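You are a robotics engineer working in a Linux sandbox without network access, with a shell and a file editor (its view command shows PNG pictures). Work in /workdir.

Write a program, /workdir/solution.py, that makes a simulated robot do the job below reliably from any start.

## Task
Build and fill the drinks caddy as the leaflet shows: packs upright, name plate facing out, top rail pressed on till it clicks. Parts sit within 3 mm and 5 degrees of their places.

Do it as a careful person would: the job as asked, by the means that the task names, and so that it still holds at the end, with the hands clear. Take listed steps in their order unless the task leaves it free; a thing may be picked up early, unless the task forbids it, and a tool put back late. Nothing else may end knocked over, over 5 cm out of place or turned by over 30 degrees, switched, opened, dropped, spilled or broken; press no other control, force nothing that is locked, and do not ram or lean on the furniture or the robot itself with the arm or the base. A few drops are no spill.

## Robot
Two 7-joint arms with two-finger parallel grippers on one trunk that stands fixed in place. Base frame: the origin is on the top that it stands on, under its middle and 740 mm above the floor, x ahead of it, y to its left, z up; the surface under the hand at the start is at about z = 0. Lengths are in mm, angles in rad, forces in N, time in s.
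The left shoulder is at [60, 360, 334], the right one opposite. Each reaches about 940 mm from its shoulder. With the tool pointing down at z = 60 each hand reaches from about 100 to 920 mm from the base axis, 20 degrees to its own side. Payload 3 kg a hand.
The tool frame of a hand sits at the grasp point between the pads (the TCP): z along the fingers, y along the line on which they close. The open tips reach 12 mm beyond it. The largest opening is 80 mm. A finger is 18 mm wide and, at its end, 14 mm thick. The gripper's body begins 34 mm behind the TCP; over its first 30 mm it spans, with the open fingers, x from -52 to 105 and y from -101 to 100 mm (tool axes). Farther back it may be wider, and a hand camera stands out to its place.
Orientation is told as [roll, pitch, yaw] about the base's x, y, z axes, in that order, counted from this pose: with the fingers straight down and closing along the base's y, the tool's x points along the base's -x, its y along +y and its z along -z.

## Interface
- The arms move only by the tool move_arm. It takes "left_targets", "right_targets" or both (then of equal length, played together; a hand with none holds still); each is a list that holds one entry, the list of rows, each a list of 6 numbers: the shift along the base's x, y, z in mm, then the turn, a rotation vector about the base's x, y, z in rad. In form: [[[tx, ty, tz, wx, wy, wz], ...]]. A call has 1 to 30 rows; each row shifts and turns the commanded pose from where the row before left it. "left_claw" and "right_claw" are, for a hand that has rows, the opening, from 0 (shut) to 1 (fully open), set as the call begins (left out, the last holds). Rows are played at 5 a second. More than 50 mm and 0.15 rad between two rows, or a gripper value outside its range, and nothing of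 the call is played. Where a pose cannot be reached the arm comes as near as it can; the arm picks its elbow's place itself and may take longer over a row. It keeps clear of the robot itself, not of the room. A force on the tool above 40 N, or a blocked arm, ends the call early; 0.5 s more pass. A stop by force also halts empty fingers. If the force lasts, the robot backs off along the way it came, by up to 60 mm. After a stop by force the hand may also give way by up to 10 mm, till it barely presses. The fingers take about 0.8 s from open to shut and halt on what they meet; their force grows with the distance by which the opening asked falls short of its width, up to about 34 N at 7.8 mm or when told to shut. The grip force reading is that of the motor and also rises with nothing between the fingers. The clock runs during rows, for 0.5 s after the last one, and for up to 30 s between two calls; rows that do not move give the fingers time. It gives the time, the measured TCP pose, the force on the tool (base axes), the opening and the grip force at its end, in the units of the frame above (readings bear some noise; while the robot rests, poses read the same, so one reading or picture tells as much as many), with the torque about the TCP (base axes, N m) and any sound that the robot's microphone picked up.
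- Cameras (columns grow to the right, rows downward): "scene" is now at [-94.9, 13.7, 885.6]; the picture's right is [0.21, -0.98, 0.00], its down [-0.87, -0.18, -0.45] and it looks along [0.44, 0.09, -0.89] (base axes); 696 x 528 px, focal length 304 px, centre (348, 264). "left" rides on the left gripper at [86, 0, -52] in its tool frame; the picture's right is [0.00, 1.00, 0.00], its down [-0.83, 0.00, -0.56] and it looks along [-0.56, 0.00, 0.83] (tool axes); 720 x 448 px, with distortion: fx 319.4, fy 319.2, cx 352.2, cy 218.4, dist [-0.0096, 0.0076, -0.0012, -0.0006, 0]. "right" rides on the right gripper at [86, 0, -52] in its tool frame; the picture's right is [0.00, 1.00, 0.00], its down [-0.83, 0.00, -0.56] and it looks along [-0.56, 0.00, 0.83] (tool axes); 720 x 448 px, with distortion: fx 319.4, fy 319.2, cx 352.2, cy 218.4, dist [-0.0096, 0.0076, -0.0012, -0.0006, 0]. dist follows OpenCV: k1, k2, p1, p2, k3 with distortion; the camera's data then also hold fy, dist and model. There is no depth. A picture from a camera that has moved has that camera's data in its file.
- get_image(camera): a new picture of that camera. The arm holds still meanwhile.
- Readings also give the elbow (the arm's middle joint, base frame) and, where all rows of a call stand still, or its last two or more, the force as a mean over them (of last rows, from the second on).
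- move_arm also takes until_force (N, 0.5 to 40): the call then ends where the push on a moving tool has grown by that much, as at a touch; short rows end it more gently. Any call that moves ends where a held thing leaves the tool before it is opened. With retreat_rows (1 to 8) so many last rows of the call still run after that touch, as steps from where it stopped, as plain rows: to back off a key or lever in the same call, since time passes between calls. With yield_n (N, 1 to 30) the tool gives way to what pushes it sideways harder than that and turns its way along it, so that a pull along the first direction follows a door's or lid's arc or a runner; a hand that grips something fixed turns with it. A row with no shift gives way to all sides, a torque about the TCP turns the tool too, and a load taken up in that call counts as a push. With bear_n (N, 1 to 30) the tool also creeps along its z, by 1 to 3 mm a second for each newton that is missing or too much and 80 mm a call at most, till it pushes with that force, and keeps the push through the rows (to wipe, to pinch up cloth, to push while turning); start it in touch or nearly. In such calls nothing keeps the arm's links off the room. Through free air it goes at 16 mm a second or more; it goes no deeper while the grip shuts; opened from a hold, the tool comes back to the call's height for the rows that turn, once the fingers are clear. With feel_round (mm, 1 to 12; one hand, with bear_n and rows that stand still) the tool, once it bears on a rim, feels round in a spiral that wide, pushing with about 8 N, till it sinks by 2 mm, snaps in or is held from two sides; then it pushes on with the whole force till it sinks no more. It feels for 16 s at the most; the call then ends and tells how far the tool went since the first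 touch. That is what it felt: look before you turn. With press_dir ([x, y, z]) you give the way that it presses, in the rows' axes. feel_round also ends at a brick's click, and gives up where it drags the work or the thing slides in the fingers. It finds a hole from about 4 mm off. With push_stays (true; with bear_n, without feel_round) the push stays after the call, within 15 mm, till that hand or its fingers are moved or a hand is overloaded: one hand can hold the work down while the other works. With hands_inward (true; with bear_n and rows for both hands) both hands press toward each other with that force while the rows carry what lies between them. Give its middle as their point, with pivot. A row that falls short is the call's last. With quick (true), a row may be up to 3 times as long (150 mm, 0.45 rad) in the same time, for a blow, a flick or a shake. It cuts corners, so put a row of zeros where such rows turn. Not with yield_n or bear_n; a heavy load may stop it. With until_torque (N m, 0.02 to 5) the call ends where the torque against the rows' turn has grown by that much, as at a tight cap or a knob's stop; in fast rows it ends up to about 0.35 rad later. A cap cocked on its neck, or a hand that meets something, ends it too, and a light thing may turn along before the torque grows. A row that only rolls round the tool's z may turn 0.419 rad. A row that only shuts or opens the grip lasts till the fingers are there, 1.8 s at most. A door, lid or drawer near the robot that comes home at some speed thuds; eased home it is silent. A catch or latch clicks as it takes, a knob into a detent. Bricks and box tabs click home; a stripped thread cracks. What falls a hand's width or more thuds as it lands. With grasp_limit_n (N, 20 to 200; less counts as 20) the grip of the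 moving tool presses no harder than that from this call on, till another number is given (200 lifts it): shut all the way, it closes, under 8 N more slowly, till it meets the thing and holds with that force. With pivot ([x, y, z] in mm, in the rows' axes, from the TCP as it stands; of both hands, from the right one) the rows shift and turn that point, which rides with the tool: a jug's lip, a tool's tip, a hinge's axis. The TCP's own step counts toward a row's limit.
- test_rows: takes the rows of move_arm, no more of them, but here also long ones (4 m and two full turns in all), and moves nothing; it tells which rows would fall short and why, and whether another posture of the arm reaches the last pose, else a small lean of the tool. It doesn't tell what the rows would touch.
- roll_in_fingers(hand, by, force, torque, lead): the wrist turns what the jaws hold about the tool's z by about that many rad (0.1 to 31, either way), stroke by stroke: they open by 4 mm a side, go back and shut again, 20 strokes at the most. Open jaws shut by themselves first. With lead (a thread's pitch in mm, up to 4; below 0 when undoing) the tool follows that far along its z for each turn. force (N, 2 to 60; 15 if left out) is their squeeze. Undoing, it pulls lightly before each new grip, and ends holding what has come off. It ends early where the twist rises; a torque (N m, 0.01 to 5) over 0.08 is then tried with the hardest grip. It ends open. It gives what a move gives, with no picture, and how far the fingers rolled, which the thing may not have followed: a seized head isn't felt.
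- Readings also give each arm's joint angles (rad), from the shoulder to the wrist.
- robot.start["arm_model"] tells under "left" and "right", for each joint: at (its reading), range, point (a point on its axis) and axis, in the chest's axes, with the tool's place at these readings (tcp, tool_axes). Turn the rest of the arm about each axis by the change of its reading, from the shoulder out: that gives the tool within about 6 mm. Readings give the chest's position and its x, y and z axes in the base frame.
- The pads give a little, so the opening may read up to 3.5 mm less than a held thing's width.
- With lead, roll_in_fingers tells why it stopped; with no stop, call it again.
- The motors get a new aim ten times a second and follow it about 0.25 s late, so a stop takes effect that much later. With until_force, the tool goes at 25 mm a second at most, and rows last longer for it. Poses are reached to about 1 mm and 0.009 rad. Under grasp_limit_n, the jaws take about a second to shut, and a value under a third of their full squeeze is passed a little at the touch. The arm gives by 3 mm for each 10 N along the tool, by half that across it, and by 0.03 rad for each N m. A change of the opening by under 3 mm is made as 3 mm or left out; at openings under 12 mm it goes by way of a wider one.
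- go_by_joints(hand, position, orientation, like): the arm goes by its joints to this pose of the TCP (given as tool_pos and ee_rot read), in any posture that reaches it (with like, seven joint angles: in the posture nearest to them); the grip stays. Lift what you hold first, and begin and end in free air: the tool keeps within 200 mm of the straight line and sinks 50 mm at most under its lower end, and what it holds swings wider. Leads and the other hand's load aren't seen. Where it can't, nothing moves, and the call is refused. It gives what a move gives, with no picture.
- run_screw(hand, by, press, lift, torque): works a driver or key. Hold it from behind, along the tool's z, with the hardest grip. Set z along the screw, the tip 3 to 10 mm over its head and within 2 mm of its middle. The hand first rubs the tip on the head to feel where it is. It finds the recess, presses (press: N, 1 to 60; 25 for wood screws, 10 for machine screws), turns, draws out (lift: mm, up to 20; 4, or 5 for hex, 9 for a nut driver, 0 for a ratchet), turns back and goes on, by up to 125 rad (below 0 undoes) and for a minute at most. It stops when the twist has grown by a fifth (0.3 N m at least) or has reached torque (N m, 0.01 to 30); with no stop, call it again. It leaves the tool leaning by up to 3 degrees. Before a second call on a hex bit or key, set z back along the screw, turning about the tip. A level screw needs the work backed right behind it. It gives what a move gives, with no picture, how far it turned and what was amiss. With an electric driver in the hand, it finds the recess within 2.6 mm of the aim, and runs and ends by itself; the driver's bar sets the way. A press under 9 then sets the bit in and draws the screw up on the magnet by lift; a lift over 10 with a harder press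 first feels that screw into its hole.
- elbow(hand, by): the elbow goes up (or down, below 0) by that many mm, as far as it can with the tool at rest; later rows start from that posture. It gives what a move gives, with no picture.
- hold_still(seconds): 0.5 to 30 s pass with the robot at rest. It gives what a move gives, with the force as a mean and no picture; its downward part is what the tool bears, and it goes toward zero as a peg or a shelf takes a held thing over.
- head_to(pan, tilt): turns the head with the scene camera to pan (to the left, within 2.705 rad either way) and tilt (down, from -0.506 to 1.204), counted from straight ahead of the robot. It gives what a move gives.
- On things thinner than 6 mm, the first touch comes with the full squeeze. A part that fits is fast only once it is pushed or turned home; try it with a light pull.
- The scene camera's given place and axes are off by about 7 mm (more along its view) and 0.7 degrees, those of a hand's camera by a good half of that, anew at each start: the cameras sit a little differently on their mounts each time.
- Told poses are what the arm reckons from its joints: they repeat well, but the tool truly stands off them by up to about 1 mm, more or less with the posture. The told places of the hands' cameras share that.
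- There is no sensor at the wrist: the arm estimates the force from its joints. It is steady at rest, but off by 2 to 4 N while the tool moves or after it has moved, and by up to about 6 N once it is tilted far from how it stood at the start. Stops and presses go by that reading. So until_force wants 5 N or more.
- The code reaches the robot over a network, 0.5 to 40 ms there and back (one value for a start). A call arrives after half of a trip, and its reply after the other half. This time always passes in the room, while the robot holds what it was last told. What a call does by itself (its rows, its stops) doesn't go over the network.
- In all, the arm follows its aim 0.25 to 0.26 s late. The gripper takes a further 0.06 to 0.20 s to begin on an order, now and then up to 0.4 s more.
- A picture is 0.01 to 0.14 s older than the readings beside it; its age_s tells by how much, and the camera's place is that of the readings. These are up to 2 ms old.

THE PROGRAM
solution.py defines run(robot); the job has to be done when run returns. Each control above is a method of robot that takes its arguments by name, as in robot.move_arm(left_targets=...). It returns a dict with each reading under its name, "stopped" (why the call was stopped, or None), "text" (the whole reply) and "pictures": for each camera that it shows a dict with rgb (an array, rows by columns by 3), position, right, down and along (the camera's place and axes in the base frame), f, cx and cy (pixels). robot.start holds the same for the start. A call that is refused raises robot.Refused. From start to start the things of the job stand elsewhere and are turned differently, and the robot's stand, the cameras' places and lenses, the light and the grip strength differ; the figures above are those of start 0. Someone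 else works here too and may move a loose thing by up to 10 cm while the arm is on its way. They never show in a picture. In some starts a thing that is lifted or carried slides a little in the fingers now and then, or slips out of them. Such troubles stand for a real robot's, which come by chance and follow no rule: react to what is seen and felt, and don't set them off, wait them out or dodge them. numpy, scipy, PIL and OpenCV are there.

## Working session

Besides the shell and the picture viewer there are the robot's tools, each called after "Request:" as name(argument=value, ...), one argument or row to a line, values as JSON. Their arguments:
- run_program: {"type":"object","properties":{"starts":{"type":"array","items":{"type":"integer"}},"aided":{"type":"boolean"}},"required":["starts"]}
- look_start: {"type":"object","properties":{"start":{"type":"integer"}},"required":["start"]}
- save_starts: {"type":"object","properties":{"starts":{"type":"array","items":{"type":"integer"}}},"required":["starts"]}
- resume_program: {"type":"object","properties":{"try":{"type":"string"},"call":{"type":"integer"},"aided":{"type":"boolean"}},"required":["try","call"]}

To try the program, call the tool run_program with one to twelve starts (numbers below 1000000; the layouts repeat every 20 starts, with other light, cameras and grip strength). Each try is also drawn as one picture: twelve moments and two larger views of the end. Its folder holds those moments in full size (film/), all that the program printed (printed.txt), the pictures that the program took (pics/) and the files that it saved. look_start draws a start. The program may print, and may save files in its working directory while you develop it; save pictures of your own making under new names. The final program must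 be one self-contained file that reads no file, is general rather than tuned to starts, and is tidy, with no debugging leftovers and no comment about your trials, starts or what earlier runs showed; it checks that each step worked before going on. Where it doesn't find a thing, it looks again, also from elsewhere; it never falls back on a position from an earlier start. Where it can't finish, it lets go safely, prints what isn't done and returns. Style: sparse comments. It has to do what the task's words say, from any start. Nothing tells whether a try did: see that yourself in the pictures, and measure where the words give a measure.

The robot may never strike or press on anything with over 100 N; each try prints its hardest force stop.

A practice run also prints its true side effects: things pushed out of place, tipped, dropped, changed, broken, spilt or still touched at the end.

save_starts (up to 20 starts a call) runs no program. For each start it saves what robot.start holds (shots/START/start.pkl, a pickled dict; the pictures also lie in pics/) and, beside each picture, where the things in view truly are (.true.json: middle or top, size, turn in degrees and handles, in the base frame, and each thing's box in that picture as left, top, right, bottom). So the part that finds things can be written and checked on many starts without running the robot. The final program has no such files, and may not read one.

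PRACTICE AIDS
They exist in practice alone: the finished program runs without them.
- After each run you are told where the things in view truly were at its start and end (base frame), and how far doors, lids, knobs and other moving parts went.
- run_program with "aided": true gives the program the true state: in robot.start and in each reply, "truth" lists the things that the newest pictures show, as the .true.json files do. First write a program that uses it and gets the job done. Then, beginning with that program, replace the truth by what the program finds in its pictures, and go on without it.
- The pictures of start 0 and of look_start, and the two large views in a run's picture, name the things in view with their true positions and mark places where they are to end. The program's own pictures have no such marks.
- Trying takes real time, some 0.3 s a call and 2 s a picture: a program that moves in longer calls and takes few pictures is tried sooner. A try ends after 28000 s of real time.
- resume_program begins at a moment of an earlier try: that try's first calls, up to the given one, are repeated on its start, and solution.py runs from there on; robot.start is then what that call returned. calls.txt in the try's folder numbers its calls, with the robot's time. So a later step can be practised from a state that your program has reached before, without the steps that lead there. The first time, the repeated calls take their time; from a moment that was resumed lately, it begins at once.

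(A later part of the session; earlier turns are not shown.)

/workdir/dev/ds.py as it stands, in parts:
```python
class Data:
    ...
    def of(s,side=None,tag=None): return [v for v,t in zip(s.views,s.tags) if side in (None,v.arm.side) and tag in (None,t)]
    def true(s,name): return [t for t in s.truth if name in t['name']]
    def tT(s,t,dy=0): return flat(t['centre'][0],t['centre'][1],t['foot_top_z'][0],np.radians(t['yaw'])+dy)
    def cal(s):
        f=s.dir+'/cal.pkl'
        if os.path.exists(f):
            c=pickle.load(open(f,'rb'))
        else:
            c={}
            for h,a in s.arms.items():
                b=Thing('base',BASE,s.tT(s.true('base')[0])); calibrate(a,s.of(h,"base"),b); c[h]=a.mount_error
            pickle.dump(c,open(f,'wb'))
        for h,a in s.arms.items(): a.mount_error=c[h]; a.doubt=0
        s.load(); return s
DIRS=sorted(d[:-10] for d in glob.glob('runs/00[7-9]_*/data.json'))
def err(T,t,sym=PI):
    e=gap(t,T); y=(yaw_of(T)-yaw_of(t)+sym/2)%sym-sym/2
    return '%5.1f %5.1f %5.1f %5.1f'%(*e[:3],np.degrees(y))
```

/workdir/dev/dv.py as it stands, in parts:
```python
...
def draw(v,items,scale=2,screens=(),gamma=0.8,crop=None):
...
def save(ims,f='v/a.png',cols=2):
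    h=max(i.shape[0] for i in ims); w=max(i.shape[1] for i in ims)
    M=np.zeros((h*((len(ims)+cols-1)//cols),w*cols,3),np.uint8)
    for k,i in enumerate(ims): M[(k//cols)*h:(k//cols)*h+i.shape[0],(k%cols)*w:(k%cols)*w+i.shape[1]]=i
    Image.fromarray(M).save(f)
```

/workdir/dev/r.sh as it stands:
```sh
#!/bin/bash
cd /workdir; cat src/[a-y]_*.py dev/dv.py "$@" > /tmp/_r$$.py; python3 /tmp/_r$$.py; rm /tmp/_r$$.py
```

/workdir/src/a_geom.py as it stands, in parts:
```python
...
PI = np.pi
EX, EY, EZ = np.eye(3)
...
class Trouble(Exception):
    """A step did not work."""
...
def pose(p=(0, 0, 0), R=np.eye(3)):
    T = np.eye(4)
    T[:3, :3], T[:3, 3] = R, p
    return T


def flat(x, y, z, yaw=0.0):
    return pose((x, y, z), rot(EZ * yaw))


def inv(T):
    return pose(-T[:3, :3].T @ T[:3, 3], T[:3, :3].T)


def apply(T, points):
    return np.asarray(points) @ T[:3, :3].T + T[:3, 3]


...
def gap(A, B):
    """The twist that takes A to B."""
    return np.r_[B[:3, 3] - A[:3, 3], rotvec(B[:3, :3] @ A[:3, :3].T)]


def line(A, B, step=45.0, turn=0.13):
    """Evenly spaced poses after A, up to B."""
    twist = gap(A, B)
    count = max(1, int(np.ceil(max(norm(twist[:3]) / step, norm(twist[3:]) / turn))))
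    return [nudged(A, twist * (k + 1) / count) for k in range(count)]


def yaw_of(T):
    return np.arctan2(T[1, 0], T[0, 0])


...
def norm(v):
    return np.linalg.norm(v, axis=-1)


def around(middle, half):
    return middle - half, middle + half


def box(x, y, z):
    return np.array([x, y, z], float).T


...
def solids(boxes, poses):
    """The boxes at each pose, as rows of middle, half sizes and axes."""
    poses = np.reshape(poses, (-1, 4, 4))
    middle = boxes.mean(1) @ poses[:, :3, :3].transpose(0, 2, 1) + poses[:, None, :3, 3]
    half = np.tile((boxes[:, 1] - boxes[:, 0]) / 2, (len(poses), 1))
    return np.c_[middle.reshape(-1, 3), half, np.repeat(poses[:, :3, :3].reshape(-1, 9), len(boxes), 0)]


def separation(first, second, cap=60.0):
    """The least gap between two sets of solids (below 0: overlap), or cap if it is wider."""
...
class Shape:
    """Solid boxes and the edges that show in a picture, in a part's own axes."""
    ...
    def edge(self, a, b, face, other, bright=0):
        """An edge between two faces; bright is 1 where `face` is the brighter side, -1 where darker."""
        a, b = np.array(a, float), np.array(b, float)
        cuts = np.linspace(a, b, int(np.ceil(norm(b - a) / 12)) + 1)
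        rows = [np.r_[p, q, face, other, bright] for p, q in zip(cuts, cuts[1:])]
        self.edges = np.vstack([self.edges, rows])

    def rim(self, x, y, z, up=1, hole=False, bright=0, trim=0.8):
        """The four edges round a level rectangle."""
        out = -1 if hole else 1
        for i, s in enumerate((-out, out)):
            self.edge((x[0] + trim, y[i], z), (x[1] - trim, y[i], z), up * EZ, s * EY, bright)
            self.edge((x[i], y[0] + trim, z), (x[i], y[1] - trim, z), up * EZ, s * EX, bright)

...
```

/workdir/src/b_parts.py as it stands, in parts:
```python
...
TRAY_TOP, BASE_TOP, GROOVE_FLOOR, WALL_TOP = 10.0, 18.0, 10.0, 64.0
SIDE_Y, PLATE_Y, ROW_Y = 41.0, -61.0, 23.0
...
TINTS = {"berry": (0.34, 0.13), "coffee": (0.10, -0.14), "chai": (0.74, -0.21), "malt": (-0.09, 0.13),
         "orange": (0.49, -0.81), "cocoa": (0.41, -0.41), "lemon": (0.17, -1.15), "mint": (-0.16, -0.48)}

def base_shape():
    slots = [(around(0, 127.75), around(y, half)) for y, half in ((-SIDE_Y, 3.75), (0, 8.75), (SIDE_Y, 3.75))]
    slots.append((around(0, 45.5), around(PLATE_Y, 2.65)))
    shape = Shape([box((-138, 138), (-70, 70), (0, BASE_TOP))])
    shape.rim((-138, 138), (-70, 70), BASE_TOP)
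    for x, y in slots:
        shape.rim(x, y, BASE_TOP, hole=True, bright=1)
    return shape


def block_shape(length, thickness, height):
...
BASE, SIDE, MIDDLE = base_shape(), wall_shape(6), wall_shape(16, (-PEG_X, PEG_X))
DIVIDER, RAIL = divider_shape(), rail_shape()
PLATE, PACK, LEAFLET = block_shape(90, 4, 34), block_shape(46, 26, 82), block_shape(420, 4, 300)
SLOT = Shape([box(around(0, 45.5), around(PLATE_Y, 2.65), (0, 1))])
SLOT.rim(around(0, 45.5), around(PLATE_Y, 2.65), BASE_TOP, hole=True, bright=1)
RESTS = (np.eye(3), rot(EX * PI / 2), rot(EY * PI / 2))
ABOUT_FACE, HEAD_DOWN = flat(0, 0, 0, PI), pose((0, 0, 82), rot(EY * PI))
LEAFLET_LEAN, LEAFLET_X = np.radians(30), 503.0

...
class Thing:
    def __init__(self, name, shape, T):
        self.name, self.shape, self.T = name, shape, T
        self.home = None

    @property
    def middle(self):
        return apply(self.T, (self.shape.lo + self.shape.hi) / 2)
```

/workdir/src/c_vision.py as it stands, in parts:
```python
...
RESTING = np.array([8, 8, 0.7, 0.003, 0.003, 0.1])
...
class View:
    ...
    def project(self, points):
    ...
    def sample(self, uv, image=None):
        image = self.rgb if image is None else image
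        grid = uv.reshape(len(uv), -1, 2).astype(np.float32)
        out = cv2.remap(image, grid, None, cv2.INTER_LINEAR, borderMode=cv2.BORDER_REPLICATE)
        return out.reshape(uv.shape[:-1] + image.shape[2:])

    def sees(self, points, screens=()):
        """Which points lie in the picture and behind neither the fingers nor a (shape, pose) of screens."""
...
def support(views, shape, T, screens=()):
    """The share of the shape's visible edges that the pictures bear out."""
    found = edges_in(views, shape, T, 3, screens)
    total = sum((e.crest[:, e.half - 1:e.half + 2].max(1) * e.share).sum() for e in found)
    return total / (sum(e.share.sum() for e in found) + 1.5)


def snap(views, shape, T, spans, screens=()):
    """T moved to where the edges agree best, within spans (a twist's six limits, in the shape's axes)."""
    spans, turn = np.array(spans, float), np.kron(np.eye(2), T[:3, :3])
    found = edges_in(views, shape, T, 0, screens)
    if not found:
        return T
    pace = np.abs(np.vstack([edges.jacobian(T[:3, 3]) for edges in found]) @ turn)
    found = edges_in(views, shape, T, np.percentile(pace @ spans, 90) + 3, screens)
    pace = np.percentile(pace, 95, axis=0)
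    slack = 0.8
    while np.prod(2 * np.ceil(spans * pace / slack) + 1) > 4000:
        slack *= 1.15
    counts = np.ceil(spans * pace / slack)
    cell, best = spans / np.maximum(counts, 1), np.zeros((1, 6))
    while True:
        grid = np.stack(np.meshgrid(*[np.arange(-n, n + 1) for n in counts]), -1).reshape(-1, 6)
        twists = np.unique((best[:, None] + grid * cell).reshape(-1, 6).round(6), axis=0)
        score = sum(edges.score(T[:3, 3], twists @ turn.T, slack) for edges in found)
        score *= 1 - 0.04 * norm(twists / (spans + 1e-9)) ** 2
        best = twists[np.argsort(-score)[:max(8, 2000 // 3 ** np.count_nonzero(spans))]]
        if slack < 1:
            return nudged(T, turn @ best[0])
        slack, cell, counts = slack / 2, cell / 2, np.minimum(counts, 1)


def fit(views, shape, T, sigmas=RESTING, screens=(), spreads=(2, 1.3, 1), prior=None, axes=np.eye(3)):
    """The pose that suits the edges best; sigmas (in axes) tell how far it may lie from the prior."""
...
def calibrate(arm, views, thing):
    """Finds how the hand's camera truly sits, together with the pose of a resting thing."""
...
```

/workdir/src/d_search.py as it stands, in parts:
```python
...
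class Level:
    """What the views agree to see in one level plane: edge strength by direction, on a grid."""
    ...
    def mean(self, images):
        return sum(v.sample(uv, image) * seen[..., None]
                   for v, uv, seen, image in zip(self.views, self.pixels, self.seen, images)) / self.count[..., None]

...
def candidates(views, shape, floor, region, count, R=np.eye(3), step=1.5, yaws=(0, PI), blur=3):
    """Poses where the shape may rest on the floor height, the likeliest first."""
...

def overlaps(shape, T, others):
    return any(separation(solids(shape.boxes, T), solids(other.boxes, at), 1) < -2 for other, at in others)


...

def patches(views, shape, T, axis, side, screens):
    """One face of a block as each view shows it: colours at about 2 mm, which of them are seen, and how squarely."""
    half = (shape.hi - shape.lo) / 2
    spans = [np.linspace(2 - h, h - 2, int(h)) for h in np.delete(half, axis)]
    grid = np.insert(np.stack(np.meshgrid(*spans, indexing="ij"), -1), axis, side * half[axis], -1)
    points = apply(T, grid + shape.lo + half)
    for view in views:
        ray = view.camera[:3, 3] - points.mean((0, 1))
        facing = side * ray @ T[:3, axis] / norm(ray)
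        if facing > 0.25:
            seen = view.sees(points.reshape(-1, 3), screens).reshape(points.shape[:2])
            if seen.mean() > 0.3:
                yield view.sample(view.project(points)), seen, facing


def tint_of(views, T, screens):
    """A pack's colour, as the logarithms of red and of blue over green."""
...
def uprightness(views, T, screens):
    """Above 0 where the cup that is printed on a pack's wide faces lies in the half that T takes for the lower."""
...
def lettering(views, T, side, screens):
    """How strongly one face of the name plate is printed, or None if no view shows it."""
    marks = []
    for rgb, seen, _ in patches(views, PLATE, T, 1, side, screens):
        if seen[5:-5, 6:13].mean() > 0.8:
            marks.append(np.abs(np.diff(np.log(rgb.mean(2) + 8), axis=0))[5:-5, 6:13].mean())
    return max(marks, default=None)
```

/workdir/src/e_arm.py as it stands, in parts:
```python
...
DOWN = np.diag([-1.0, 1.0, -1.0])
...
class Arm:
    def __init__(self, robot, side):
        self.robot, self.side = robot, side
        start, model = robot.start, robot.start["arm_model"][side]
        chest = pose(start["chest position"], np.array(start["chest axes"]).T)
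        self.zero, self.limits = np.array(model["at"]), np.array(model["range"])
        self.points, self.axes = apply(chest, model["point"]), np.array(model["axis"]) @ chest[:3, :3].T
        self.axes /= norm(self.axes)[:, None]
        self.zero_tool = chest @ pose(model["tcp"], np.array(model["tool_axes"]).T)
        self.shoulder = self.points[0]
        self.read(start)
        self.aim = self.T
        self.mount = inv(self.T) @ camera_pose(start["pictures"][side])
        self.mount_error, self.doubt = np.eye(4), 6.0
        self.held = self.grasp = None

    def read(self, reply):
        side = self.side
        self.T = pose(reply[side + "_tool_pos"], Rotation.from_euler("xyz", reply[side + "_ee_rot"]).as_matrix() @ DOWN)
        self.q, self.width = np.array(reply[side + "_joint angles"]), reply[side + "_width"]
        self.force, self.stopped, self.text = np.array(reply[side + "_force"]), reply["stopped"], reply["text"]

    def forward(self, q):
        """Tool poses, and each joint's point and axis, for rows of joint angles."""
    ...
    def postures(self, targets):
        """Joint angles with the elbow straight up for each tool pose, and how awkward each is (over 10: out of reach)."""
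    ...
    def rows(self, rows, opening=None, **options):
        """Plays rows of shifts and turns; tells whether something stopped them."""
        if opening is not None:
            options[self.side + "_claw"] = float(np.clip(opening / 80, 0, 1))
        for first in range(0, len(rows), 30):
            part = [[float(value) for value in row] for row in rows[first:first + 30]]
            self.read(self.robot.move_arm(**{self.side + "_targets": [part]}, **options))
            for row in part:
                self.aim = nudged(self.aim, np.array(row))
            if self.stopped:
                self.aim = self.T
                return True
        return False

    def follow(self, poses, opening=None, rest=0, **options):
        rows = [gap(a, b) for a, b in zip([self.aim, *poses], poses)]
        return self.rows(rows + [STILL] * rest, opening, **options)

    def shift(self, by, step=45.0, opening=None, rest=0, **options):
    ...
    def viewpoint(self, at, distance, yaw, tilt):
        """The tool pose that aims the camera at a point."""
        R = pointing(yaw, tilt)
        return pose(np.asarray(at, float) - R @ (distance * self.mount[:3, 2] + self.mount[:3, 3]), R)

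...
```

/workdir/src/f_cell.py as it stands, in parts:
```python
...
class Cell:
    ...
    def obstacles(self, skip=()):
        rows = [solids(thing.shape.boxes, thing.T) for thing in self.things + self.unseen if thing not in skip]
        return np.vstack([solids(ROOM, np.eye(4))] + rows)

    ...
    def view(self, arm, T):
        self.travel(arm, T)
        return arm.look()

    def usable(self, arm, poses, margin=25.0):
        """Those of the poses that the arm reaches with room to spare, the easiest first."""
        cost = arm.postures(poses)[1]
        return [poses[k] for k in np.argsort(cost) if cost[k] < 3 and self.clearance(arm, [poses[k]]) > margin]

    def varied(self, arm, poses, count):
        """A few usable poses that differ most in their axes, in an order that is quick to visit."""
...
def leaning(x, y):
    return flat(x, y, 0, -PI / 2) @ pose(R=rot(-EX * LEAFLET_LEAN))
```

View /workdir/v/a.png

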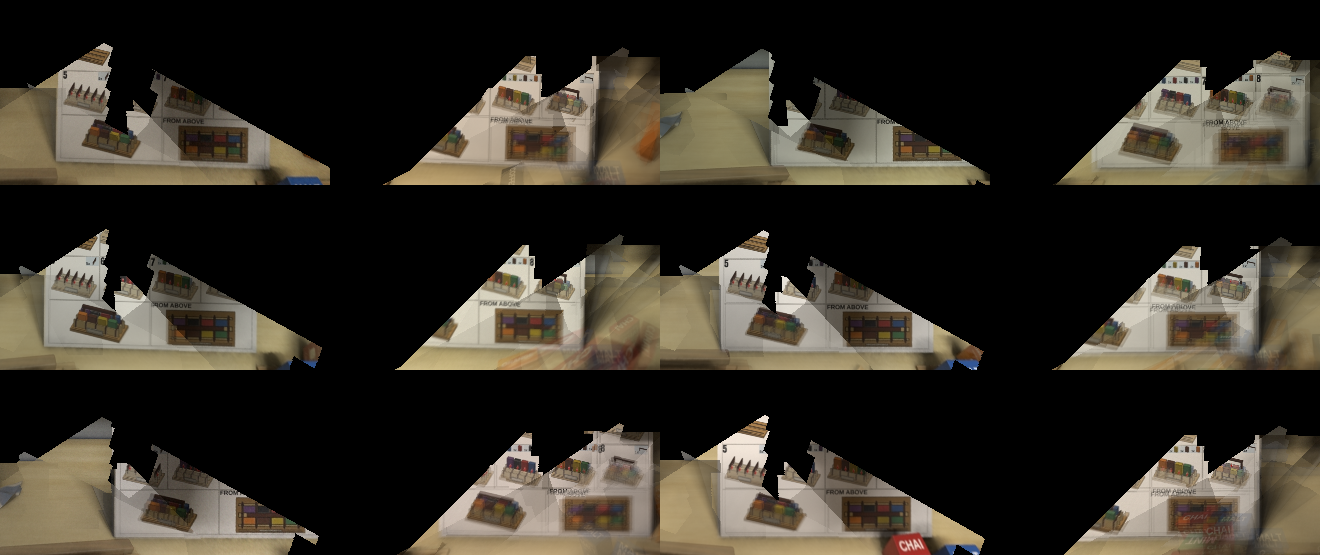

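```bash
cd /workdir && python3 - <<'EOF'
p='src/d_search.py'; s=open(p).read()
a=s.index('def overlaps'); b=s.index('def patches')
s=s[:a]+'''def overlaps(shape, T, others, by=2.0):
    return any(separation(solids(shape.boxes, T), solids(other.boxes, at), 1) < -by for other, at in others)


def polish(views, shape, T, screens, may_lean):
    """The pose near T that the pictures bear out best, after its support."""
    T = fit(views, shape, snap(views, shape, T, (3, 3, 1.5, 0, 0, 0.02), screens), RESTING, screens)
    score = support(views, shape, T, screens)
    if may_lean and score > 0.35:
        turn = 18 / np.max(shape.hi - shape.lo)
        leant = fit(views, shape, snap(views, shape, T, (3, 3, 3, turn, turn, turn), screens), ANYHOW, screens)
        if support(views, shape, leant, screens) > score + 0.05:
            return support(views, shape, leant, screens), leant
    return score, T


def search(views, shape, region, count, floors, rests, screens):
    """Up to count poses where the pictures show the shape, apart from the screens and each other, after their supports."""
    rough = [fit(views, shape, T, spreads=(3, 2, 1.3, 1)) for floor in floors for R in rests
             for T in candidates(views, shape, floor, region, count + 5, R)]
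    solid = [screen for screen in screens if screen[0] is not BASE]
    kept = []
    for T in sorted(rough, key=lambda T: -support(views, shape, T)):
        if len(kept) < count and not overlaps(shape, T, solid + kept):
            kept.append((shape, T))
    found = [polish(views, shape, T, [*screens, *kept[:k], *kept[k + 1:]], len(rests) > 1) for k, (_, T) in enumerate(kept)]
    found.sort(key=lambda item: -item[0])
    return [(score, T) for k, (score, T) in enumerate(found)
            if not overlaps(shape, T, [*screens, *((shape, better) for _, better in found[:k])], 3)]


'''+s[b:]
open(p,'w').write(s)
p='src/b_parts.py'; s=open(p).read()
a=s.index('TINTS = '); b=s.index('\n\n',a)
s=s[:a]+'''TINTS = {"berry": (0.34, 0.26), "coffee": (0.10, -0.17), "chai": (0.81, -0.23), "malt": (-0.20, 0.25),
         "orange": (0.49, -0.87), "cocoa": (0.41, -0.37), "lemon": (0.17, -1.14), "mint": (-0.29, -0.47)}'''+s[b:]
open(p,'w').write(s)
EOF
cat > dev/t7.py <<'EOF'
ims=[]
SHEET=Shape([box((-210,210),(0,4),(0,297))])
for x in (-1,1): SHEET.edge((210*x,0,3),(210*x,0,294),-EY,x*EX,1)
SHEET.edge((-208,0,297),(208,0,297),-EY,EZ,1); SHEET.edge((-208,0,0),(208,0,0),-EY,-EZ)
for d in DIRS:
    D=Data(d).cal(); t0=time.time(); vs=D.of(None,'survey')
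    G=[fit(vs,SHEET,snap(vs,SHEET,leaning(497,y),(25,12,8,0,.03,.05)),(8,8,8,.01,.02,.02)) for y in range(50,290,40)]
    print(' leaflet',[(round(support(vs,SHEET,T),2),*np.round(T[:3,3]).astype(int).tolist(),round(np.degrees(yaw_of(T))+90,1)) for T in G],time.time()-t0)
    T=max(G,key=lambda T:support(vs,SHEET,T))
    if d[-1] in '12': ims+=[draw(vs[k],[(SHEET,T)],1) for k in (1,3,4)]
save(ims,cols=3)
EOF
dev/r.sh dev/ds.py dev/t7.py | sed 's/np.float64//g;s/[()]//g'
```

```text
 leaflet [0.4, 490, 36, 6, -1.4, 0.4, 493, 104, 4, -1.3, 0.43, 492, 107, 5, -1.2, 0.9, 494, 189, 6, -1.8, 0.9, 494, 189, 6, -1.8, 0.7, 496, 245, 7, -1.8] 0.5792834758758545
 leaflet [0.57, 492, 81, 2, 0.0, 0.67, 489, 81, 5, -0.1, 0.47, 488, 138, 6, 0.3, 0.42, 492, 192, 1, -0.4, 0.47, 488, 220, 6, 0.2, 0.46, 491, 258, 1, -0.6] 0.5800609588623047
 leaflet [0.37, 495, 63, 3, -0.4, 0.41, 495, 102, 4, -0.8, 0.4, 495, 128, 5, -0.8, 0.57, 497, 202, 5, -1.4, 0.76, 497, 213, 4, -1.2, 0.53, 499, 269, 3, -1.4] 0.5723628997802734
 leaflet [0.36, 491, 29, 1, -0.1, 0.37, 492, 94, 1, -0.1, 0.39, 492, 115, 2, -0.2, 0.71, 491, 180, 5, -0.5, 0.68, 491, 180, 4, -0.4, 0.49, 491, 265, 5, -0.7] 0.5776937007904053
 leaflet [0.69, 492, 74, 4, -0.2, 0.69, 492, 73, 4, -0.3, 0.47, 492, 130, 3, -0.4, 0.5, 492, 185, 6, -0.2, 0.43, 493, 213, 2, -0.3, 0.45, 493, 251, 2, -0.3] 0.5647222995758057
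 leaflet [0.33, 491, 31, 1, -0.2, 0.34, 492, 95, 1, -0.3, 0.34, 492, 118, 2, -0.0, 0.65, 491, 180, 3, -0.5, 0.65, 491, 181, 4, 0.1, 0.45, 492, 236, 4, 0.3] 0.5623576641082764
```

View /workdir/v/a.png

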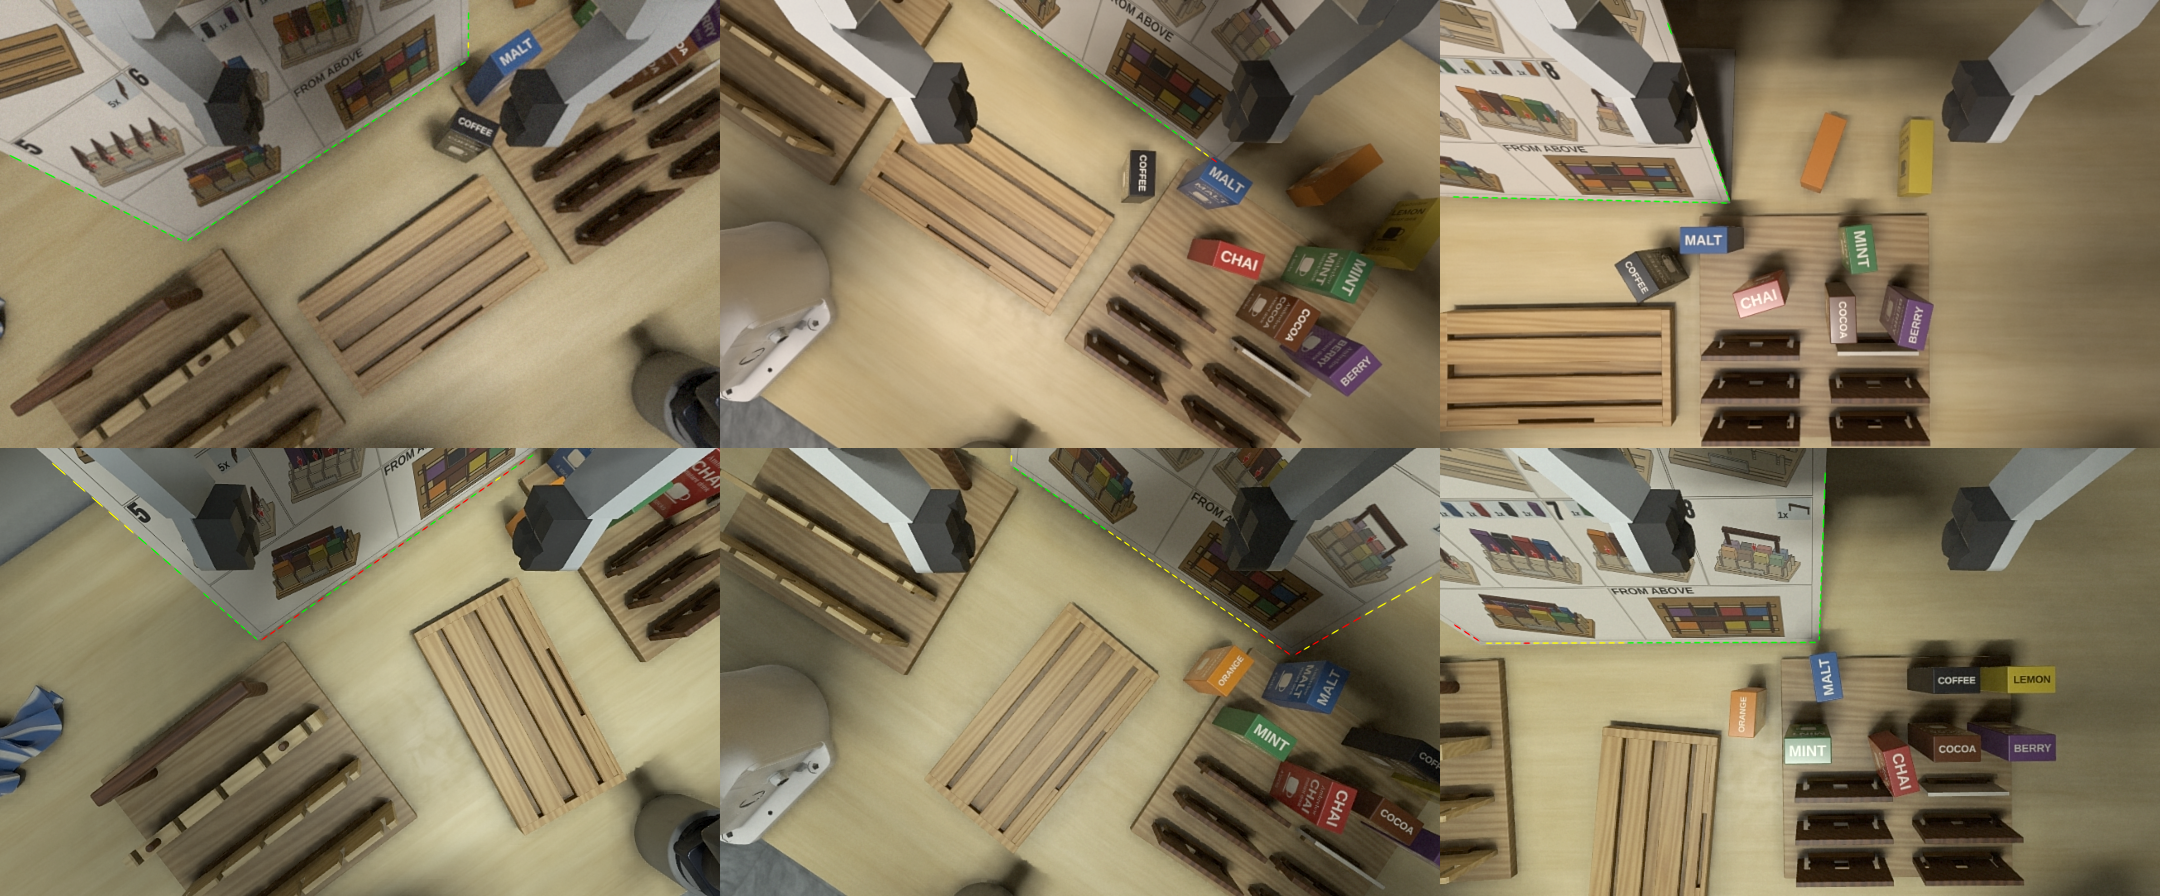

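```bash
cd /workdir && python3 - <<'EOF'
p='src/b_parts.py'; s=open(p).read()
s=s.replace('''PLATE, PACK, LEAFLET = block_shape(90, 4, 34), block_shape(46, 26, 82), block_shape(420, 4, 300)
SLOT = Shape([box(around(0, 45.5), around(PLATE_Y, 2.65), (0, 1))])
SLOT.rim(around(0, 45.5), around(PLATE_Y, 2.65), BASE_TOP, hole=True, bright=1)
''','''PLATE, PACK, SLOT, LEAFLET = block_shape(90, 4, 34), block_shape(46, 26, 82), slot_shape(), leaflet_shape()
''').replace("np.radians(30), 503.0","np.radians(30), 492.0")
s=s.replace('''def base_shape():
    slots = [(around(0, 127.75), around(y, half)) for y, half in ((-SIDE_Y, 3.75), (0, 8.75), (SIDE_Y, 3.75))]
    slots.append((around(0, 45.5), around(PLATE_Y, 2.65)))
    shape = Shape([box((-138, 138), (-70, 70), (0, BASE_TOP))])
    shape.rim((-138, 138), (-70, 70), BASE_TOP)
    for x, y in slots:
        shape.rim(x, y, BASE_TOP, hole=True, bright=1)
    return shape
''','''def slot_shape():
    shape = Shape([box((-138, 138), (-70, 70), (0, BASE_TOP))])
    shape.rim(around(0, 45.5), around(PLATE_Y, 2.65), BASE_TOP, hole=True, bright=1)
    return shape


def base_shape():
    shape = slot_shape()
    shape.rim((-138, 138), (-70, 70), BASE_TOP)
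    for y, half in ((-SIDE_Y, 3.75), (0, 8.75), (SIDE_Y, 3.75)):
        shape.rim(around(0, 127.75), around(y, half), BASE_TOP, hole=True, bright=1)
    return shape


def leaflet_shape():
    shape = Shape([box((-210, 210), (0, 4), (0, 297))])
    for side in (-1, 1):
        shape.edge((210 * side, 0, 3), (210 * side, 0, 294), -EY, side * EX, bright=1)
    shape.edge((-208, 0, 297), (208, 0, 297), -EY, EZ, bright=1)
    shape.edge((-208, 0, 0), (208, 0, 0), -EY, -EZ)
    return shape
''')
open(p,'w').write(s)
p='src/f_cell.py'; s=open(p).read()
s=s.replace("flat(x, y, 0, -PI / 2)","flat(x, y, 5, -PI / 2)")
open(p,'w').write(s)
EOF
cat > dev/t8.py <<'EOF'
for d in DIRS:
    D=Data(d); tb=D.tT(D.true('base')[0])
    for h,name,shape in (('left','long side',SIDE),('right','divider',DIVIDER)):
        a=D.arms[h]
        for tag in ('base',None):
            a.mount_error=np.eye(4); b=Thing('base',BASE,tb); sd=calibrate(a,D.of(h,tag),b); vs=D.of(h,'survey'); E=[];S=[]
            for t in D.true(name):
                t=D.tT(t,PI/2*(h=='right')); s,T=polish(vs,shape,t,[],False); E.append(gap(t,T)); S.append(s)
            print(d[-3:],h[0],tag,np.round(gap(np.eye(4),a.mount_error)*[1,1,1,1e3,1e3,1e3],1),np.round(sd*[1,1,1,1e3,1e3,1e3],1),'|',err(b.T,tb),'|',np.round(np.mean(E,0)[[0,1,2,5]]*[1,1,1,57],1),'%.2f'%np.mean(S))
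EOF
dev/r.sh dev/ds.py dev/t8.py
```

```text
101 l base [ 5.2  4.2 -3.7  1.4 -0.7 -1.5] [0.5 0.5 0.5 1.4 2.  4.1] |   0.7   0.6  -0.3  -0.4 | [ 0.1  0.2 -0.2 -0.2] 0.83
101 l None [ 5.2  4.3 -3.7  1.7 -0.6 -2.1] [0.4 0.4 0.5 1.2 1.2 1.1] |   0.6   0.7  -0.3  -0.4 | [ 0.1  0.1 -0.2 -0.2] 0.83
101 r base [ 2.8  4.3 -0.4 -1.8  7.1  5.2] [0.4 0.4 0.5 1.3 1.7 4.3] |  -0.7   0.8  -0.0  -0.6 | [-1.5  1.6  1.  -0.1] 0.83
101 r None [ 3.1  4.5 -0.1 -1.   5.7  2.9] [0.3 0.3 0.4 0.9 0.9 0.8] |  -0.8   1.2   0.0  -0.5 | [-1.5  1.1  1.   0. ] 0.85
102 l base [ 6.3 -0.4  3.5  7.1 -2.5 -3.5] [0.4 0.4 0.5 1.3 1.6 3.8] |   0.1   0.1  -0.2   0.7 | [-0.1 -0.3 -0.4 -0.1] 0.85
102 l None [ 6.5 -0.1  3.5  8.  -3.5 -2. ] [0.3 0.4 0.5 1.2 1.1 2.4] |   0.0   0.1  -0.3   0.6 | [-0.1 -0.2 -0.1 -0.2] 0.85
102 r base [ 3.5 -0.8  0.6  4.9  1.9  1.4] [0.5 0.4 0.4 1.3 1.8 3.3] |  -1.4   0.7  -0.1   0.8 | [-1.2 -0.4  0.8  0.6] 0.72
102 r None [ 4.4 -0.3  0.2  6.3 -1.2  8.7] [0.3 0.3 0.4 0.8 0.8 0.9] |  -1.5   0.5   0.1   0.4 | [-1.6  0.8  1.1  0.2] 0.85
103 l base [-0.6  1.5 -1.  -6.5  0.4  5.3] [0.5 0.5 0.5 1.4 1.9 4. ] |  -0.4  -0.2  -0.2  -0.3 | [ 0.   0.5 -0.  -0.1] 0.82
103 l None [-1.1  1.4 -0.9 -7.   2.   2.7] [0.4 0.4 0.5 1.2 1.2 1.1] |  -0.5  -0.2  -0.2  -0.1 | [-0.1  0.3 -0.1  0. ] 0.82
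103 r base [ 1.9  1.   0.4  6.1 -0.4  1.2] [0.5 0.4 0.4 1.3 1.7 4.4] |   0.2  -1.2  -0.1  -0.2 | [ 0.2 -0.4 -0.4 -0.1] 0.81
103 r None [ 2.1  1.1  0.7  6.5 -1.4 -2.3] [0.3 0.3 0.4 0.9 0.8 0.8] |   0.1  -0.9  -0.3   0.0 | [ 0.2 -1.1 -0.3  0.1] 0.83
104 l base [-0.8  1.  -2.4  2.3  4.8 -2.1] [0.5 0.4 0.5 1.3 2.  4.6] |   0.6   0.2   0.1  -0.5 | [ 0.7  0.6 -0.2 -0.2] 0.84
104 l None [-0.9  1.1 -2.4  2.6  5.2 -4. ] [0.3 0.4 0.5 1.1 1.  1.2] |   0.5   0.1   0.0  -0.4 | [ 0.6  0.5 -0.2 -0.1] 0.84
104 r base [ 2.3 -0.9  7.6 -7.5  6.6 -1.7] [0.5 0.4 0.4 1.2 1.7 2.9] |  -2.2   0.3   0.2   0.1 | [-2.  -0.3  0.9  0.3] 0.78
104 r None [ 3.  -1.   7.6 -7.5  3.8  2.9] [0.3 0.3 0.4 0.9 0.7 0.8] |  -2.2   0.4   0.3  -0.3 | [-2.   0.6  0.8 -0. ] 0.85
105 l base [-0.  -4.2 -1.9  5.  -4.2 -0.3] [0.5 0.4 0.5 1.2 1.8 4.1] |  -0.2   0.4  -0.2  -0.5 | [-0.5  0.9 -0.3 -0.4] 0.82
105 l None [-0.3 -3.9 -1.9  5.9 -3.3 -5.1] [0.3 0.4 0.5 1.1 1.  1.2] |  -0.2   0.4  -0.2  -0.2 | [-0.3  0.4 -0.2 -0.2] 0.84
105 r base [-3.8 -3.3  3.9  4.   1.3  4.7] [0.5 0.4 0.4 1.4 1.6 3.3] |  -0.0  -1.5  -0.3  -0.7 | [-1.   0.5  0.3 -0.6] 0.72
105 r None [-4.1 -3.6  4.1  2.9  2.4 -0.4] [0.3 0.3 0.4 0.8 0.7 1. ] |  -0.2  -1.1  -0.1  -0.4 | [-0.4 -0.2  0.7 -0.3] 0.83
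113 l base [-0.8  1.7 -0.2  0.8  5.   4.7] [0.5 0.4 0.5 1.3 1.7 4. ] |   0.1   1.0  -0.1  -0.1 | [-0.4  0.3 -0.1  0.6] 0.81
113 l None [-0.3  1.9 -0.1  1.3  3.2  6.4] [0.3 0.4 0.5 1.  1.  1.3] |   0.1   1.0  -0.2  -0.2 | [-0.3  0.4 -0.1  0.5] 0.81
113 r base [-2.8 -8.2  7.9  4.7  2.1  3.2] [0.5 0.4 0.4 1.2 1.7 3.1] |  -0.5  -1.0   0.1   0.1 | [-1.  -1.9  0.8  0.4] 0.75
113 r None [-1.9 -8.6  7.7  3.1 -1.8  8.4] [0.3 0.3 0.4 0.9 0.8 1. ] |  -0.6  -0.9   0.4  -0.2 | [-0.9 -1.   1.   0.1] 0.87
```

```bash
cd /workdir && rm -f runs/007*/cal.pkl && sed -i 's/calibrate(a,s.of(h,"base"),b)/calibrate(a,s.of(h),b)/' dev/ds.py && python3 - <<'EOF'
p='src/c_vision.py'; s=open(p).read()
s=s.replace('''def snap(views, shape, T, spans, screens=()):
    """T moved to where the edges agree best, within spans (a twist's six limits, in the shape's axes)."""
    spans, turn = np.array(spans, float), np.kron(np.eye(2), T[:3, :3])''','''def snap(views, shape, T, spans, screens=(), axes=np.eye(3)):
    """T moved to where the edges agree best, within spans (a twist's six limits, in axes)."""
    spans, turn = np.array(spans, float), np.kron(np.eye(2), axes)''')
open(p,'w').write(s)
p='src/b_parts.py'; s=open(p).read()
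s=s.replace('''        self.home = None
''','''        self.home, self.lost = None, False
''')
open(p,'w').write(s)
p='src/e_arm.py'; s=open(p).read()
s=s.replace('''        self.held = self.grasp = None
''','''        self.held = self.grasp = self.span = None
        self.heard = ""
''')
s=s.replace('''            if self.stopped:
                self.aim = self.T
                return True
''','''            if self.stopped:
                self.aim = self.T
            if self.held and self.width < self.span - min(4, 0.7 * self.span):
                thing, self.held = self.held, None
                thing.T, thing.lost = self.T @ inv(self.grasp), True
                raise Trouble("it slipped out of the fingers")
            if self.stopped:
                return True
''')
s=s.replace('''        self.force, self.stopped, self.text = np.array(reply[side + "_force"]), reply["stopped"], reply["text"]
''','''        self.force, self.stopped, self.text = np.array(reply[side + "_force"]), reply["stopped"], reply["text"]
        self.clicks += "click" in self.text
''').replace('''        self.read(start)
''','''        self.clicks = 0
        self.read(start)
''').replace('''        self.heard = ""
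''','')
open(p,'w').write(s)
EOF
cat > src/g_scene.py <<'EOF'


# ---------------------------------------------------------------- knowing where things are

# For each hand: where its camera looks (point, distance, yaw, tilt), and what it seeks in which part of the table.
LOOKS = {"left": (((400, 520, 0), 370, 0, 0.6), ((380, 200, 0), 400, -0.6, 0.6), ((340, 480, 30), 290, 1.0, 0.45)),
         "right": (((450, -400, 0), 400, 0, 0.6), ((420, -330, 20), 320, 1.6, 0.1), ((380, -170, 20), 320, 3.0, 0.1),
                   ((450, -120, 0), 400, 0, 0.6), ((400, -130, 20), 300, 0, 0.1), ((400, -100, 20), 320, -1.2, 0.1),
                   ((330, 60, 0), 400, 0.6, 0.6))}
KIT = {"left": (("long side", SIDE, 2), ("middle wall", MIDDLE, 1), ("top rail", RAIL, 1)),
       "right": (("divider", DIVIDER, 5), ("pack", PACK, 8), ("name plate", PLATE, 1))}
ZONES = {"left": ((150, 520), (250, 660)), "right": ((180, 620), (-520, 150)), "base": ((150, 420), (-30, 330))}
SEEN = 0.5


class Scene(Cell):
    def __init__(self, robot):
        super().__init__(robot)
        self.base, self.leaflet = Thing("base", BASE, None), Thing("leaflet", LEAFLET, None)
        self.overviews = {}

    def screens(self, *apart):
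        held = {arm.held: arm.T @ inv(arm.grasp) for arm in self.arms.values() if arm.held}
        return [(thing.shape, held.get(thing, thing.T)) for thing in self.things if thing not in apart and not thing.lost]

    def loose(self, shape=None):
        return [thing for thing in self.things if thing.home is None and thing not in (self.base, self.leaflet)
                and shape in (None, thing.shape)]

    def move_base(self, T):
        self.base.T = T
        for thing in self.things:
            if thing.home is not None:
                thing.T = T @ thing.home

    def look_round(self, arm, at, count, distance=240):
        poses = [arm.viewpoint(at, distance, yaw, tilt) for yaw in np.arange(12) * PI / 6 for tilt in (0.7, 0.35, 0)]
        return [self.view(arm, T) for T in self.varied(arm, poses, count)]

    def survey(self):
        for arm in self.arms.values():
            known = list(self.things)
            for swing in (0, 0.35, -0.35):
                self.things = list(known)
                try:
                    self.take_stock(arm, swing)
                    break
                except Trouble as trouble:
                    print("Looking again:", trouble)
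            else:
                raise Trouble("not all parts were found")
        self.unseen = []

    def take_stock(self, arm, swing):
        poses = [arm.viewpoint(at, distance, yaw + swing, tilt) for at, distance, yaw, tilt in LOOKS[arm.side]]
        views = [self.view(arm, T) for T in poses if self.usable(arm, [T], 10, 10)]
        self.find_base(arm, views)
        self.overviews[arm.side] = views
        if len(self.overviews) == 2:
            self.find_leaflet(sum(self.overviews.values(), []))
        for name, shape, count in KIT[arm.side]:
            if shape is PACK:
                self.things += self.find_packs(views, ZONES[arm.side], list(TINTS))
                continue
            found = search(views, shape, ZONES[arm.side], count + 1, (TRAY_TOP,), RESTS[:1], self.screens())
            if len(found) < count or found[count - 1][0] < 0.6:
                raise Trouble("a %s is missing" % name)
            self.things += [Thing(name, shape, T) for _, T in found[:count]]

    def find_base(self, arm, views):
        """Finds the base, and from it how this hand's camera sits."""
        def merit(T):
            return sum(support([view], BASE, snap([view], BASE, T, (16, 16, 12, 0, 0, 0.04))) for view in views)

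        base = self.base
        base.T = max(candidates(views, BASE, 0, ZONES["base"], 3, step=2.5) + [base.T] * (base in self.things), key=merit)
        close = self.look_round(arm, base.middle, 5)
        calibrate(arm, views + close, base)
        base.T = max((base.T, base.T @ ABOUT_FACE), key=lambda T: support(close, SLOT, T))
        if len(close) < 3 or support(close, BASE, base.T) < 0.6:
            raise Trouble("the base is not clear to see")
        arm.doubt = 0
        if base not in self.things:
            self.things.append(base)

    def find_leaflet(self, views):
        found = [fit(views, LEAFLET, snap(views, LEAFLET, leaning(LEAFLET_X, y), (14, 25, 3, 0, 0, 0.05)),
                     (8, 8, 2, 0.005, 0.01, 0.03)) for y in range(10, 330, 40)]
        self.leaflet.T = max(found, key=lambda T: support(views, LEAFLET, T))
        if support(views, LEAFLET, self.leaflet.T) < SEEN:
            raise Trouble("the leaflet is not clear to see")
        self.things.append(self.leaflet)

    def find_packs(self, views, region, flavours, floors=(0, TRAY_TOP)):
        screens = self.screens()
        found = search(views, PACK, region, len(flavours) + 4, floors, RESTS, screens)
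        found = [(score, T) for score, T in found if score > SEEN]
        others = [screens + [(PACK, U) for score, U in found if U is not T and score > 0.6] for _, T in found]
        tints = [tint_of(views, T, hiding) for (_, T), hiding in zip(found, others)]
        cost = np.array([[(norm(tint - TINTS[flavour]) / 0.3) ** 2 + (0.8 - score) * 4
                          for tint, (score, _) in zip(tints, found)] for flavour in flavours])
        rows, columns = linear_sum_assignment(cost)
        if len(rows) < len(flavours) or cost[rows, columns].max() > 1.3:
            raise Trouble("a pack is missing")
        packs = []
        for flavour, k in zip(flavours, columns):
            T = found[k][1] if found[k][1][2, 2] > -0.7 else found[k][1] @ HEAD_DOWN
            wrong_way = uprightness(views, T, others[k]) < (-0.5 if T[2, 2] > 0.7 else 0)
            packs.append(Thing(flavour, PACK, T @ HEAD_DOWN if wrong_way else T))
        return packs

    def spot(self, views, thing, reach=5.0):
        """Corrects the pose of a resting thing from new pictures; tells whether they show it there."""
        shape, screens = thing.shape, self.screens(thing)
        spans = (reach, reach, 1.5, 0, 0, 1.6 * reach / np.max(shape.hi - shape.lo))
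        T = fit(views, shape, snap(views, shape, thing.T, spans, screens), RESTING, screens, prior=thing.T)
        if support(views, shape, T, screens) < SEEN:
            return False
        if thing is self.base:
            self.move_base(flat(*T[:3, 3], yaw_of(T)))
        else:
            thing.T = T
        return True

    def find_again(self, thing):
        """Seeks a thing that is no longer where it was, near there first."""
        thing.lost, at = True, thing.middle * (1, 1, 0)
        busy = [arm for arm in self.arms.values() if arm.held]
        arm = busy[0] if busy else self.arms["left" if at[1] > 220 else "right"]
        for distance, reach in ((300, 150), (400, 300)):
            views = self.look_round(arm, at, 4, distance)
            region = [around(at[0], reach), around(at[1], reach)]
            try:
                self.seek(views, thing, region)
                thing.lost = False
                return
            except Trouble as trouble:
                print("Looking again:", trouble)
        raise Trouble("the %s is not to be found" % thing.name)

    def seek(self, views, thing, region):
        if thing.shape is PACK:
            thing.T = self.find_packs(views, region, [thing.name], (0, TRAY_TOP, BASE_TOP))[0].T
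            return
        if thing is self.base:
            scored = []
            for T in candidates(views, BASE, 0, region, 4, step=2):
                for turned in (T, T @ ABOUT_FACE):
                    self.move_base(turned)
                    if self.spot(views, thing, 8):
                        scored.append((sum(support(views, shape, thing.T, self.screens()) for shape in (BASE, SLOT)), thing.T))
            if not scored:
                raise Trouble("the base is missing")
            self.move_base(max(scored, key=lambda item: item[0])[1])
            return
        found = search(views, thing.shape, region, 3, (0, TRAY_TOP, BASE_TOP), RESTS[:2], self.screens())
        if not found or found[0][0] < 0.6:
            raise Trouble("the %s is missing" % thing.name)
        thing.T = found[0][1]

    def face_plate(self, plate):
        """Turns the name plate's axes so that its printed face is the one toward -y."""
        arm, marks = self.arms["left" if plate.middle[1] > 220 else "right"], {}
        for side in sorted((-1, 1), key=lambda side: side * plate.T[0, 1]):
            out = side * plate.T[:3, 1]
            yaw = np.arctan2(-out[1], -out[0])
            poses = [arm.viewpoint(plate.middle, distance, yaw + swing, tilt)
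                     for distance in (220, 270) for swing in (0, -0.4, 0.4) for tilt in (0, 0.12)]
            for T in self.usable(arm, poses, 15)[:2]:
                views = [self.view(arm, T)]
                if not self.spot(views, plate):
                    plate.lost = True
                    raise Trouble("it is no longer there")
                mark = lettering(views, plate.T, side, self.screens(plate))
                if mark is not None:
                    marks[side] = mark
                    break
            if marks.get(side, 0) > 0.03:
                break
        if not marks:
            raise Trouble("neither of its faces can be seen")
        side = max(marks, key=marks.get)
        if (side if len(marks) == 2 or marks[side] > 0.018 else -side) > 0:
            plate.T = plate.T @ ABOUT_FACE

    def bare_spots(self):
        """Points of the table, within the right hand's easy reach, that have nothing round them."""
        arm = self.arms["right"]
        level = Level(self.overviews["right"], 0, ((300, 740), (-620, -40)), 2.5, 1)
        clutter = cv2.dilate(cv2.blur(level.strength.max(0), (7, 7)) + (level.count < 1), np.ones((27, 27)))
        spots = [np.array([x, y, 0.0]) for x in range(360, 681, 40) for y in range(-560, -99, 40)
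                 if clutter[np.abs(level.xs - x).argmin(), np.abs(level.ys - y).argmin()] < 0.06]
        cost = arm.postures([pose(spot + 78 * EZ, DOWN) for spot in spots])[1]
        return [spot for spot, awkward in zip(spots, cost) if awkward < 1]
EOF
python3 - <<'EOF'
p='/workdir/src/f_cell.py'; s=open(p).read()
s=s.replace('''    def usable(self, arm, poses, margin=25.0):''','''    def usable(self, arm, poses, margin=25.0, awkward=3.0):''').replace("cost[k] < 3 and","cost[k] < awkward and")
s=s.replace("for thing in self.things + self.unseen if thing not in skip]","for thing in self.things + self.unseen\n                if thing not in skip and not thing.lost]")
open(p,'w').write(s)
EOF
cat > dev/t9.py <<'EOF'
ims=[]
for d in DIRS:
    D=Data(d).cal()
    level = Level(D.of('right','survey'), 0, ((150, 780), (-680, 60)), 2.5, 1)
    c=cv2.blur(level.strength.max(0), (7, 7))
    m=level.mean([v.rgb for v in level.views]).astype(np.uint8)
    clutter = cv2.dilate(c + (level.count < 1), np.ones((27, 27)))
    g=np.stack([np.clip(c*1500,0,255),np.clip(c*1500,0,255),(clutter<.06)*200],-1).astype(np.uint8)
    ims+=[m[::-1,::-1],g[::-1,::-1]]
save(ims,cols=4)
EOF
dev/r.sh dev/ds.py dev/t9.py
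```

```text
(no output)
```

View /workdir/v/a.png

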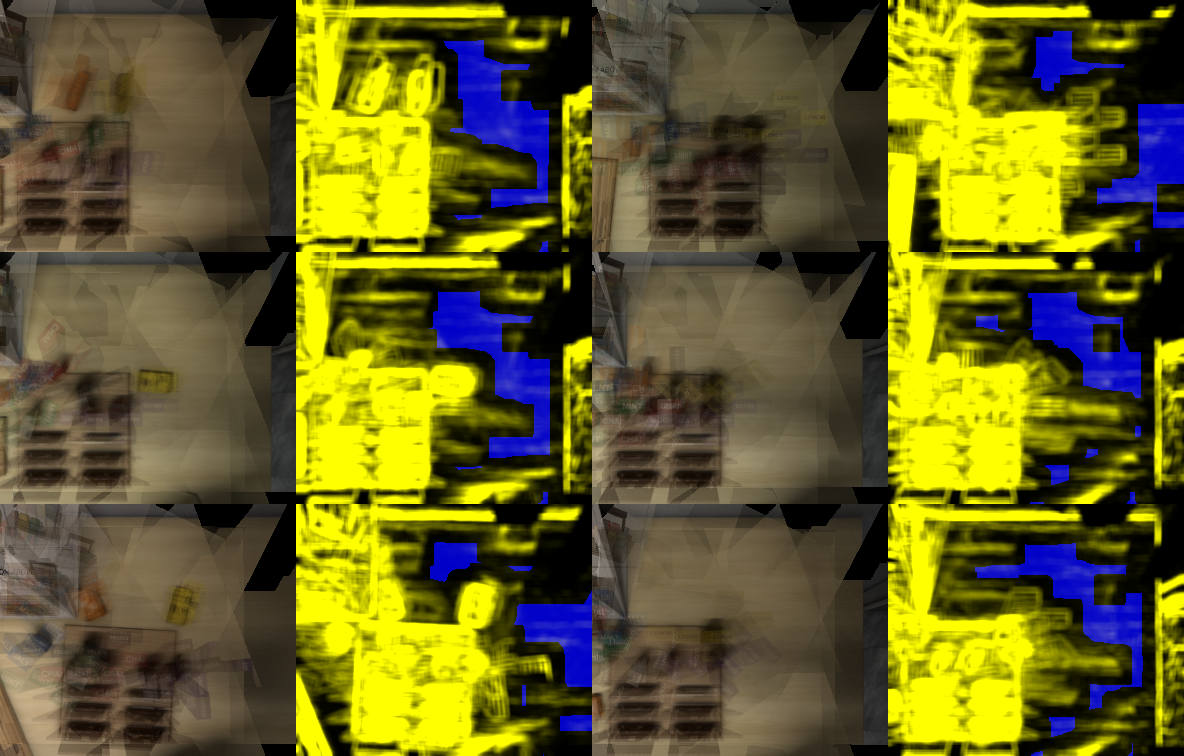

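```bash
cd /workdir && cat > dev/t9.py <<'EOF'
ims=[]
def tray(l,w):
    s=Shape([box(around(0,l/2),around(0,w/2),(0,10))]); s.rim(around(0,l/2),around(0,w/2),10); return s
for d in DIRS:
    D=Data(d).cal()
    for side in ('left','right'):
        vs=D.of(side,'survey')
        if side=='left':
            m=D.tT(D.true('thick')[0]); F=m@flat(0,0,-10,PI/2*np.sign(-m[1,0]))
        else:
            F=flat(*np.median([t['centre'][:2] for t in D.true('divider')+D.true('plate')],0),0)
        g=np.stack(np.meshgrid(np.arange(260,-220,-1.),np.arange(190,-190,-1.),[10],indexing='ij'),-1)[:,:,0]
        P=apply(F,g); acc=np.zeros(P.shape[:2]+(3,)); n=np.zeros(P.shape[:2])
        for v in vs:
            ok=v.sees(P); acc+=v.sample(v.project(P))*ok[...,None]; n+=ok
        im=(255*(acc/np.maximum(n,1)[...,None]/255)**.7).astype(np.uint8)
        for k in range(-200,260,50):
            cv2.line(im,(0,260-k),(8,260-k),(255,0,0)); cv2.putText(im,str(k),(9,264-k),0,.35,(255,0,0))
        for k in range(-150,200,50):
            cv2.line(im,(190-k,0),(190-k,8),(255,0,0)); cv2.putText(im,str(k),(180-k,18),0,.35,(255,0,0))
        if d[-1] in '15': ims.append(im)
save(ims,cols=4)
EOF
dev/r.sh dev/ds.py dev/t9.py
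```

```text
(no output)
```

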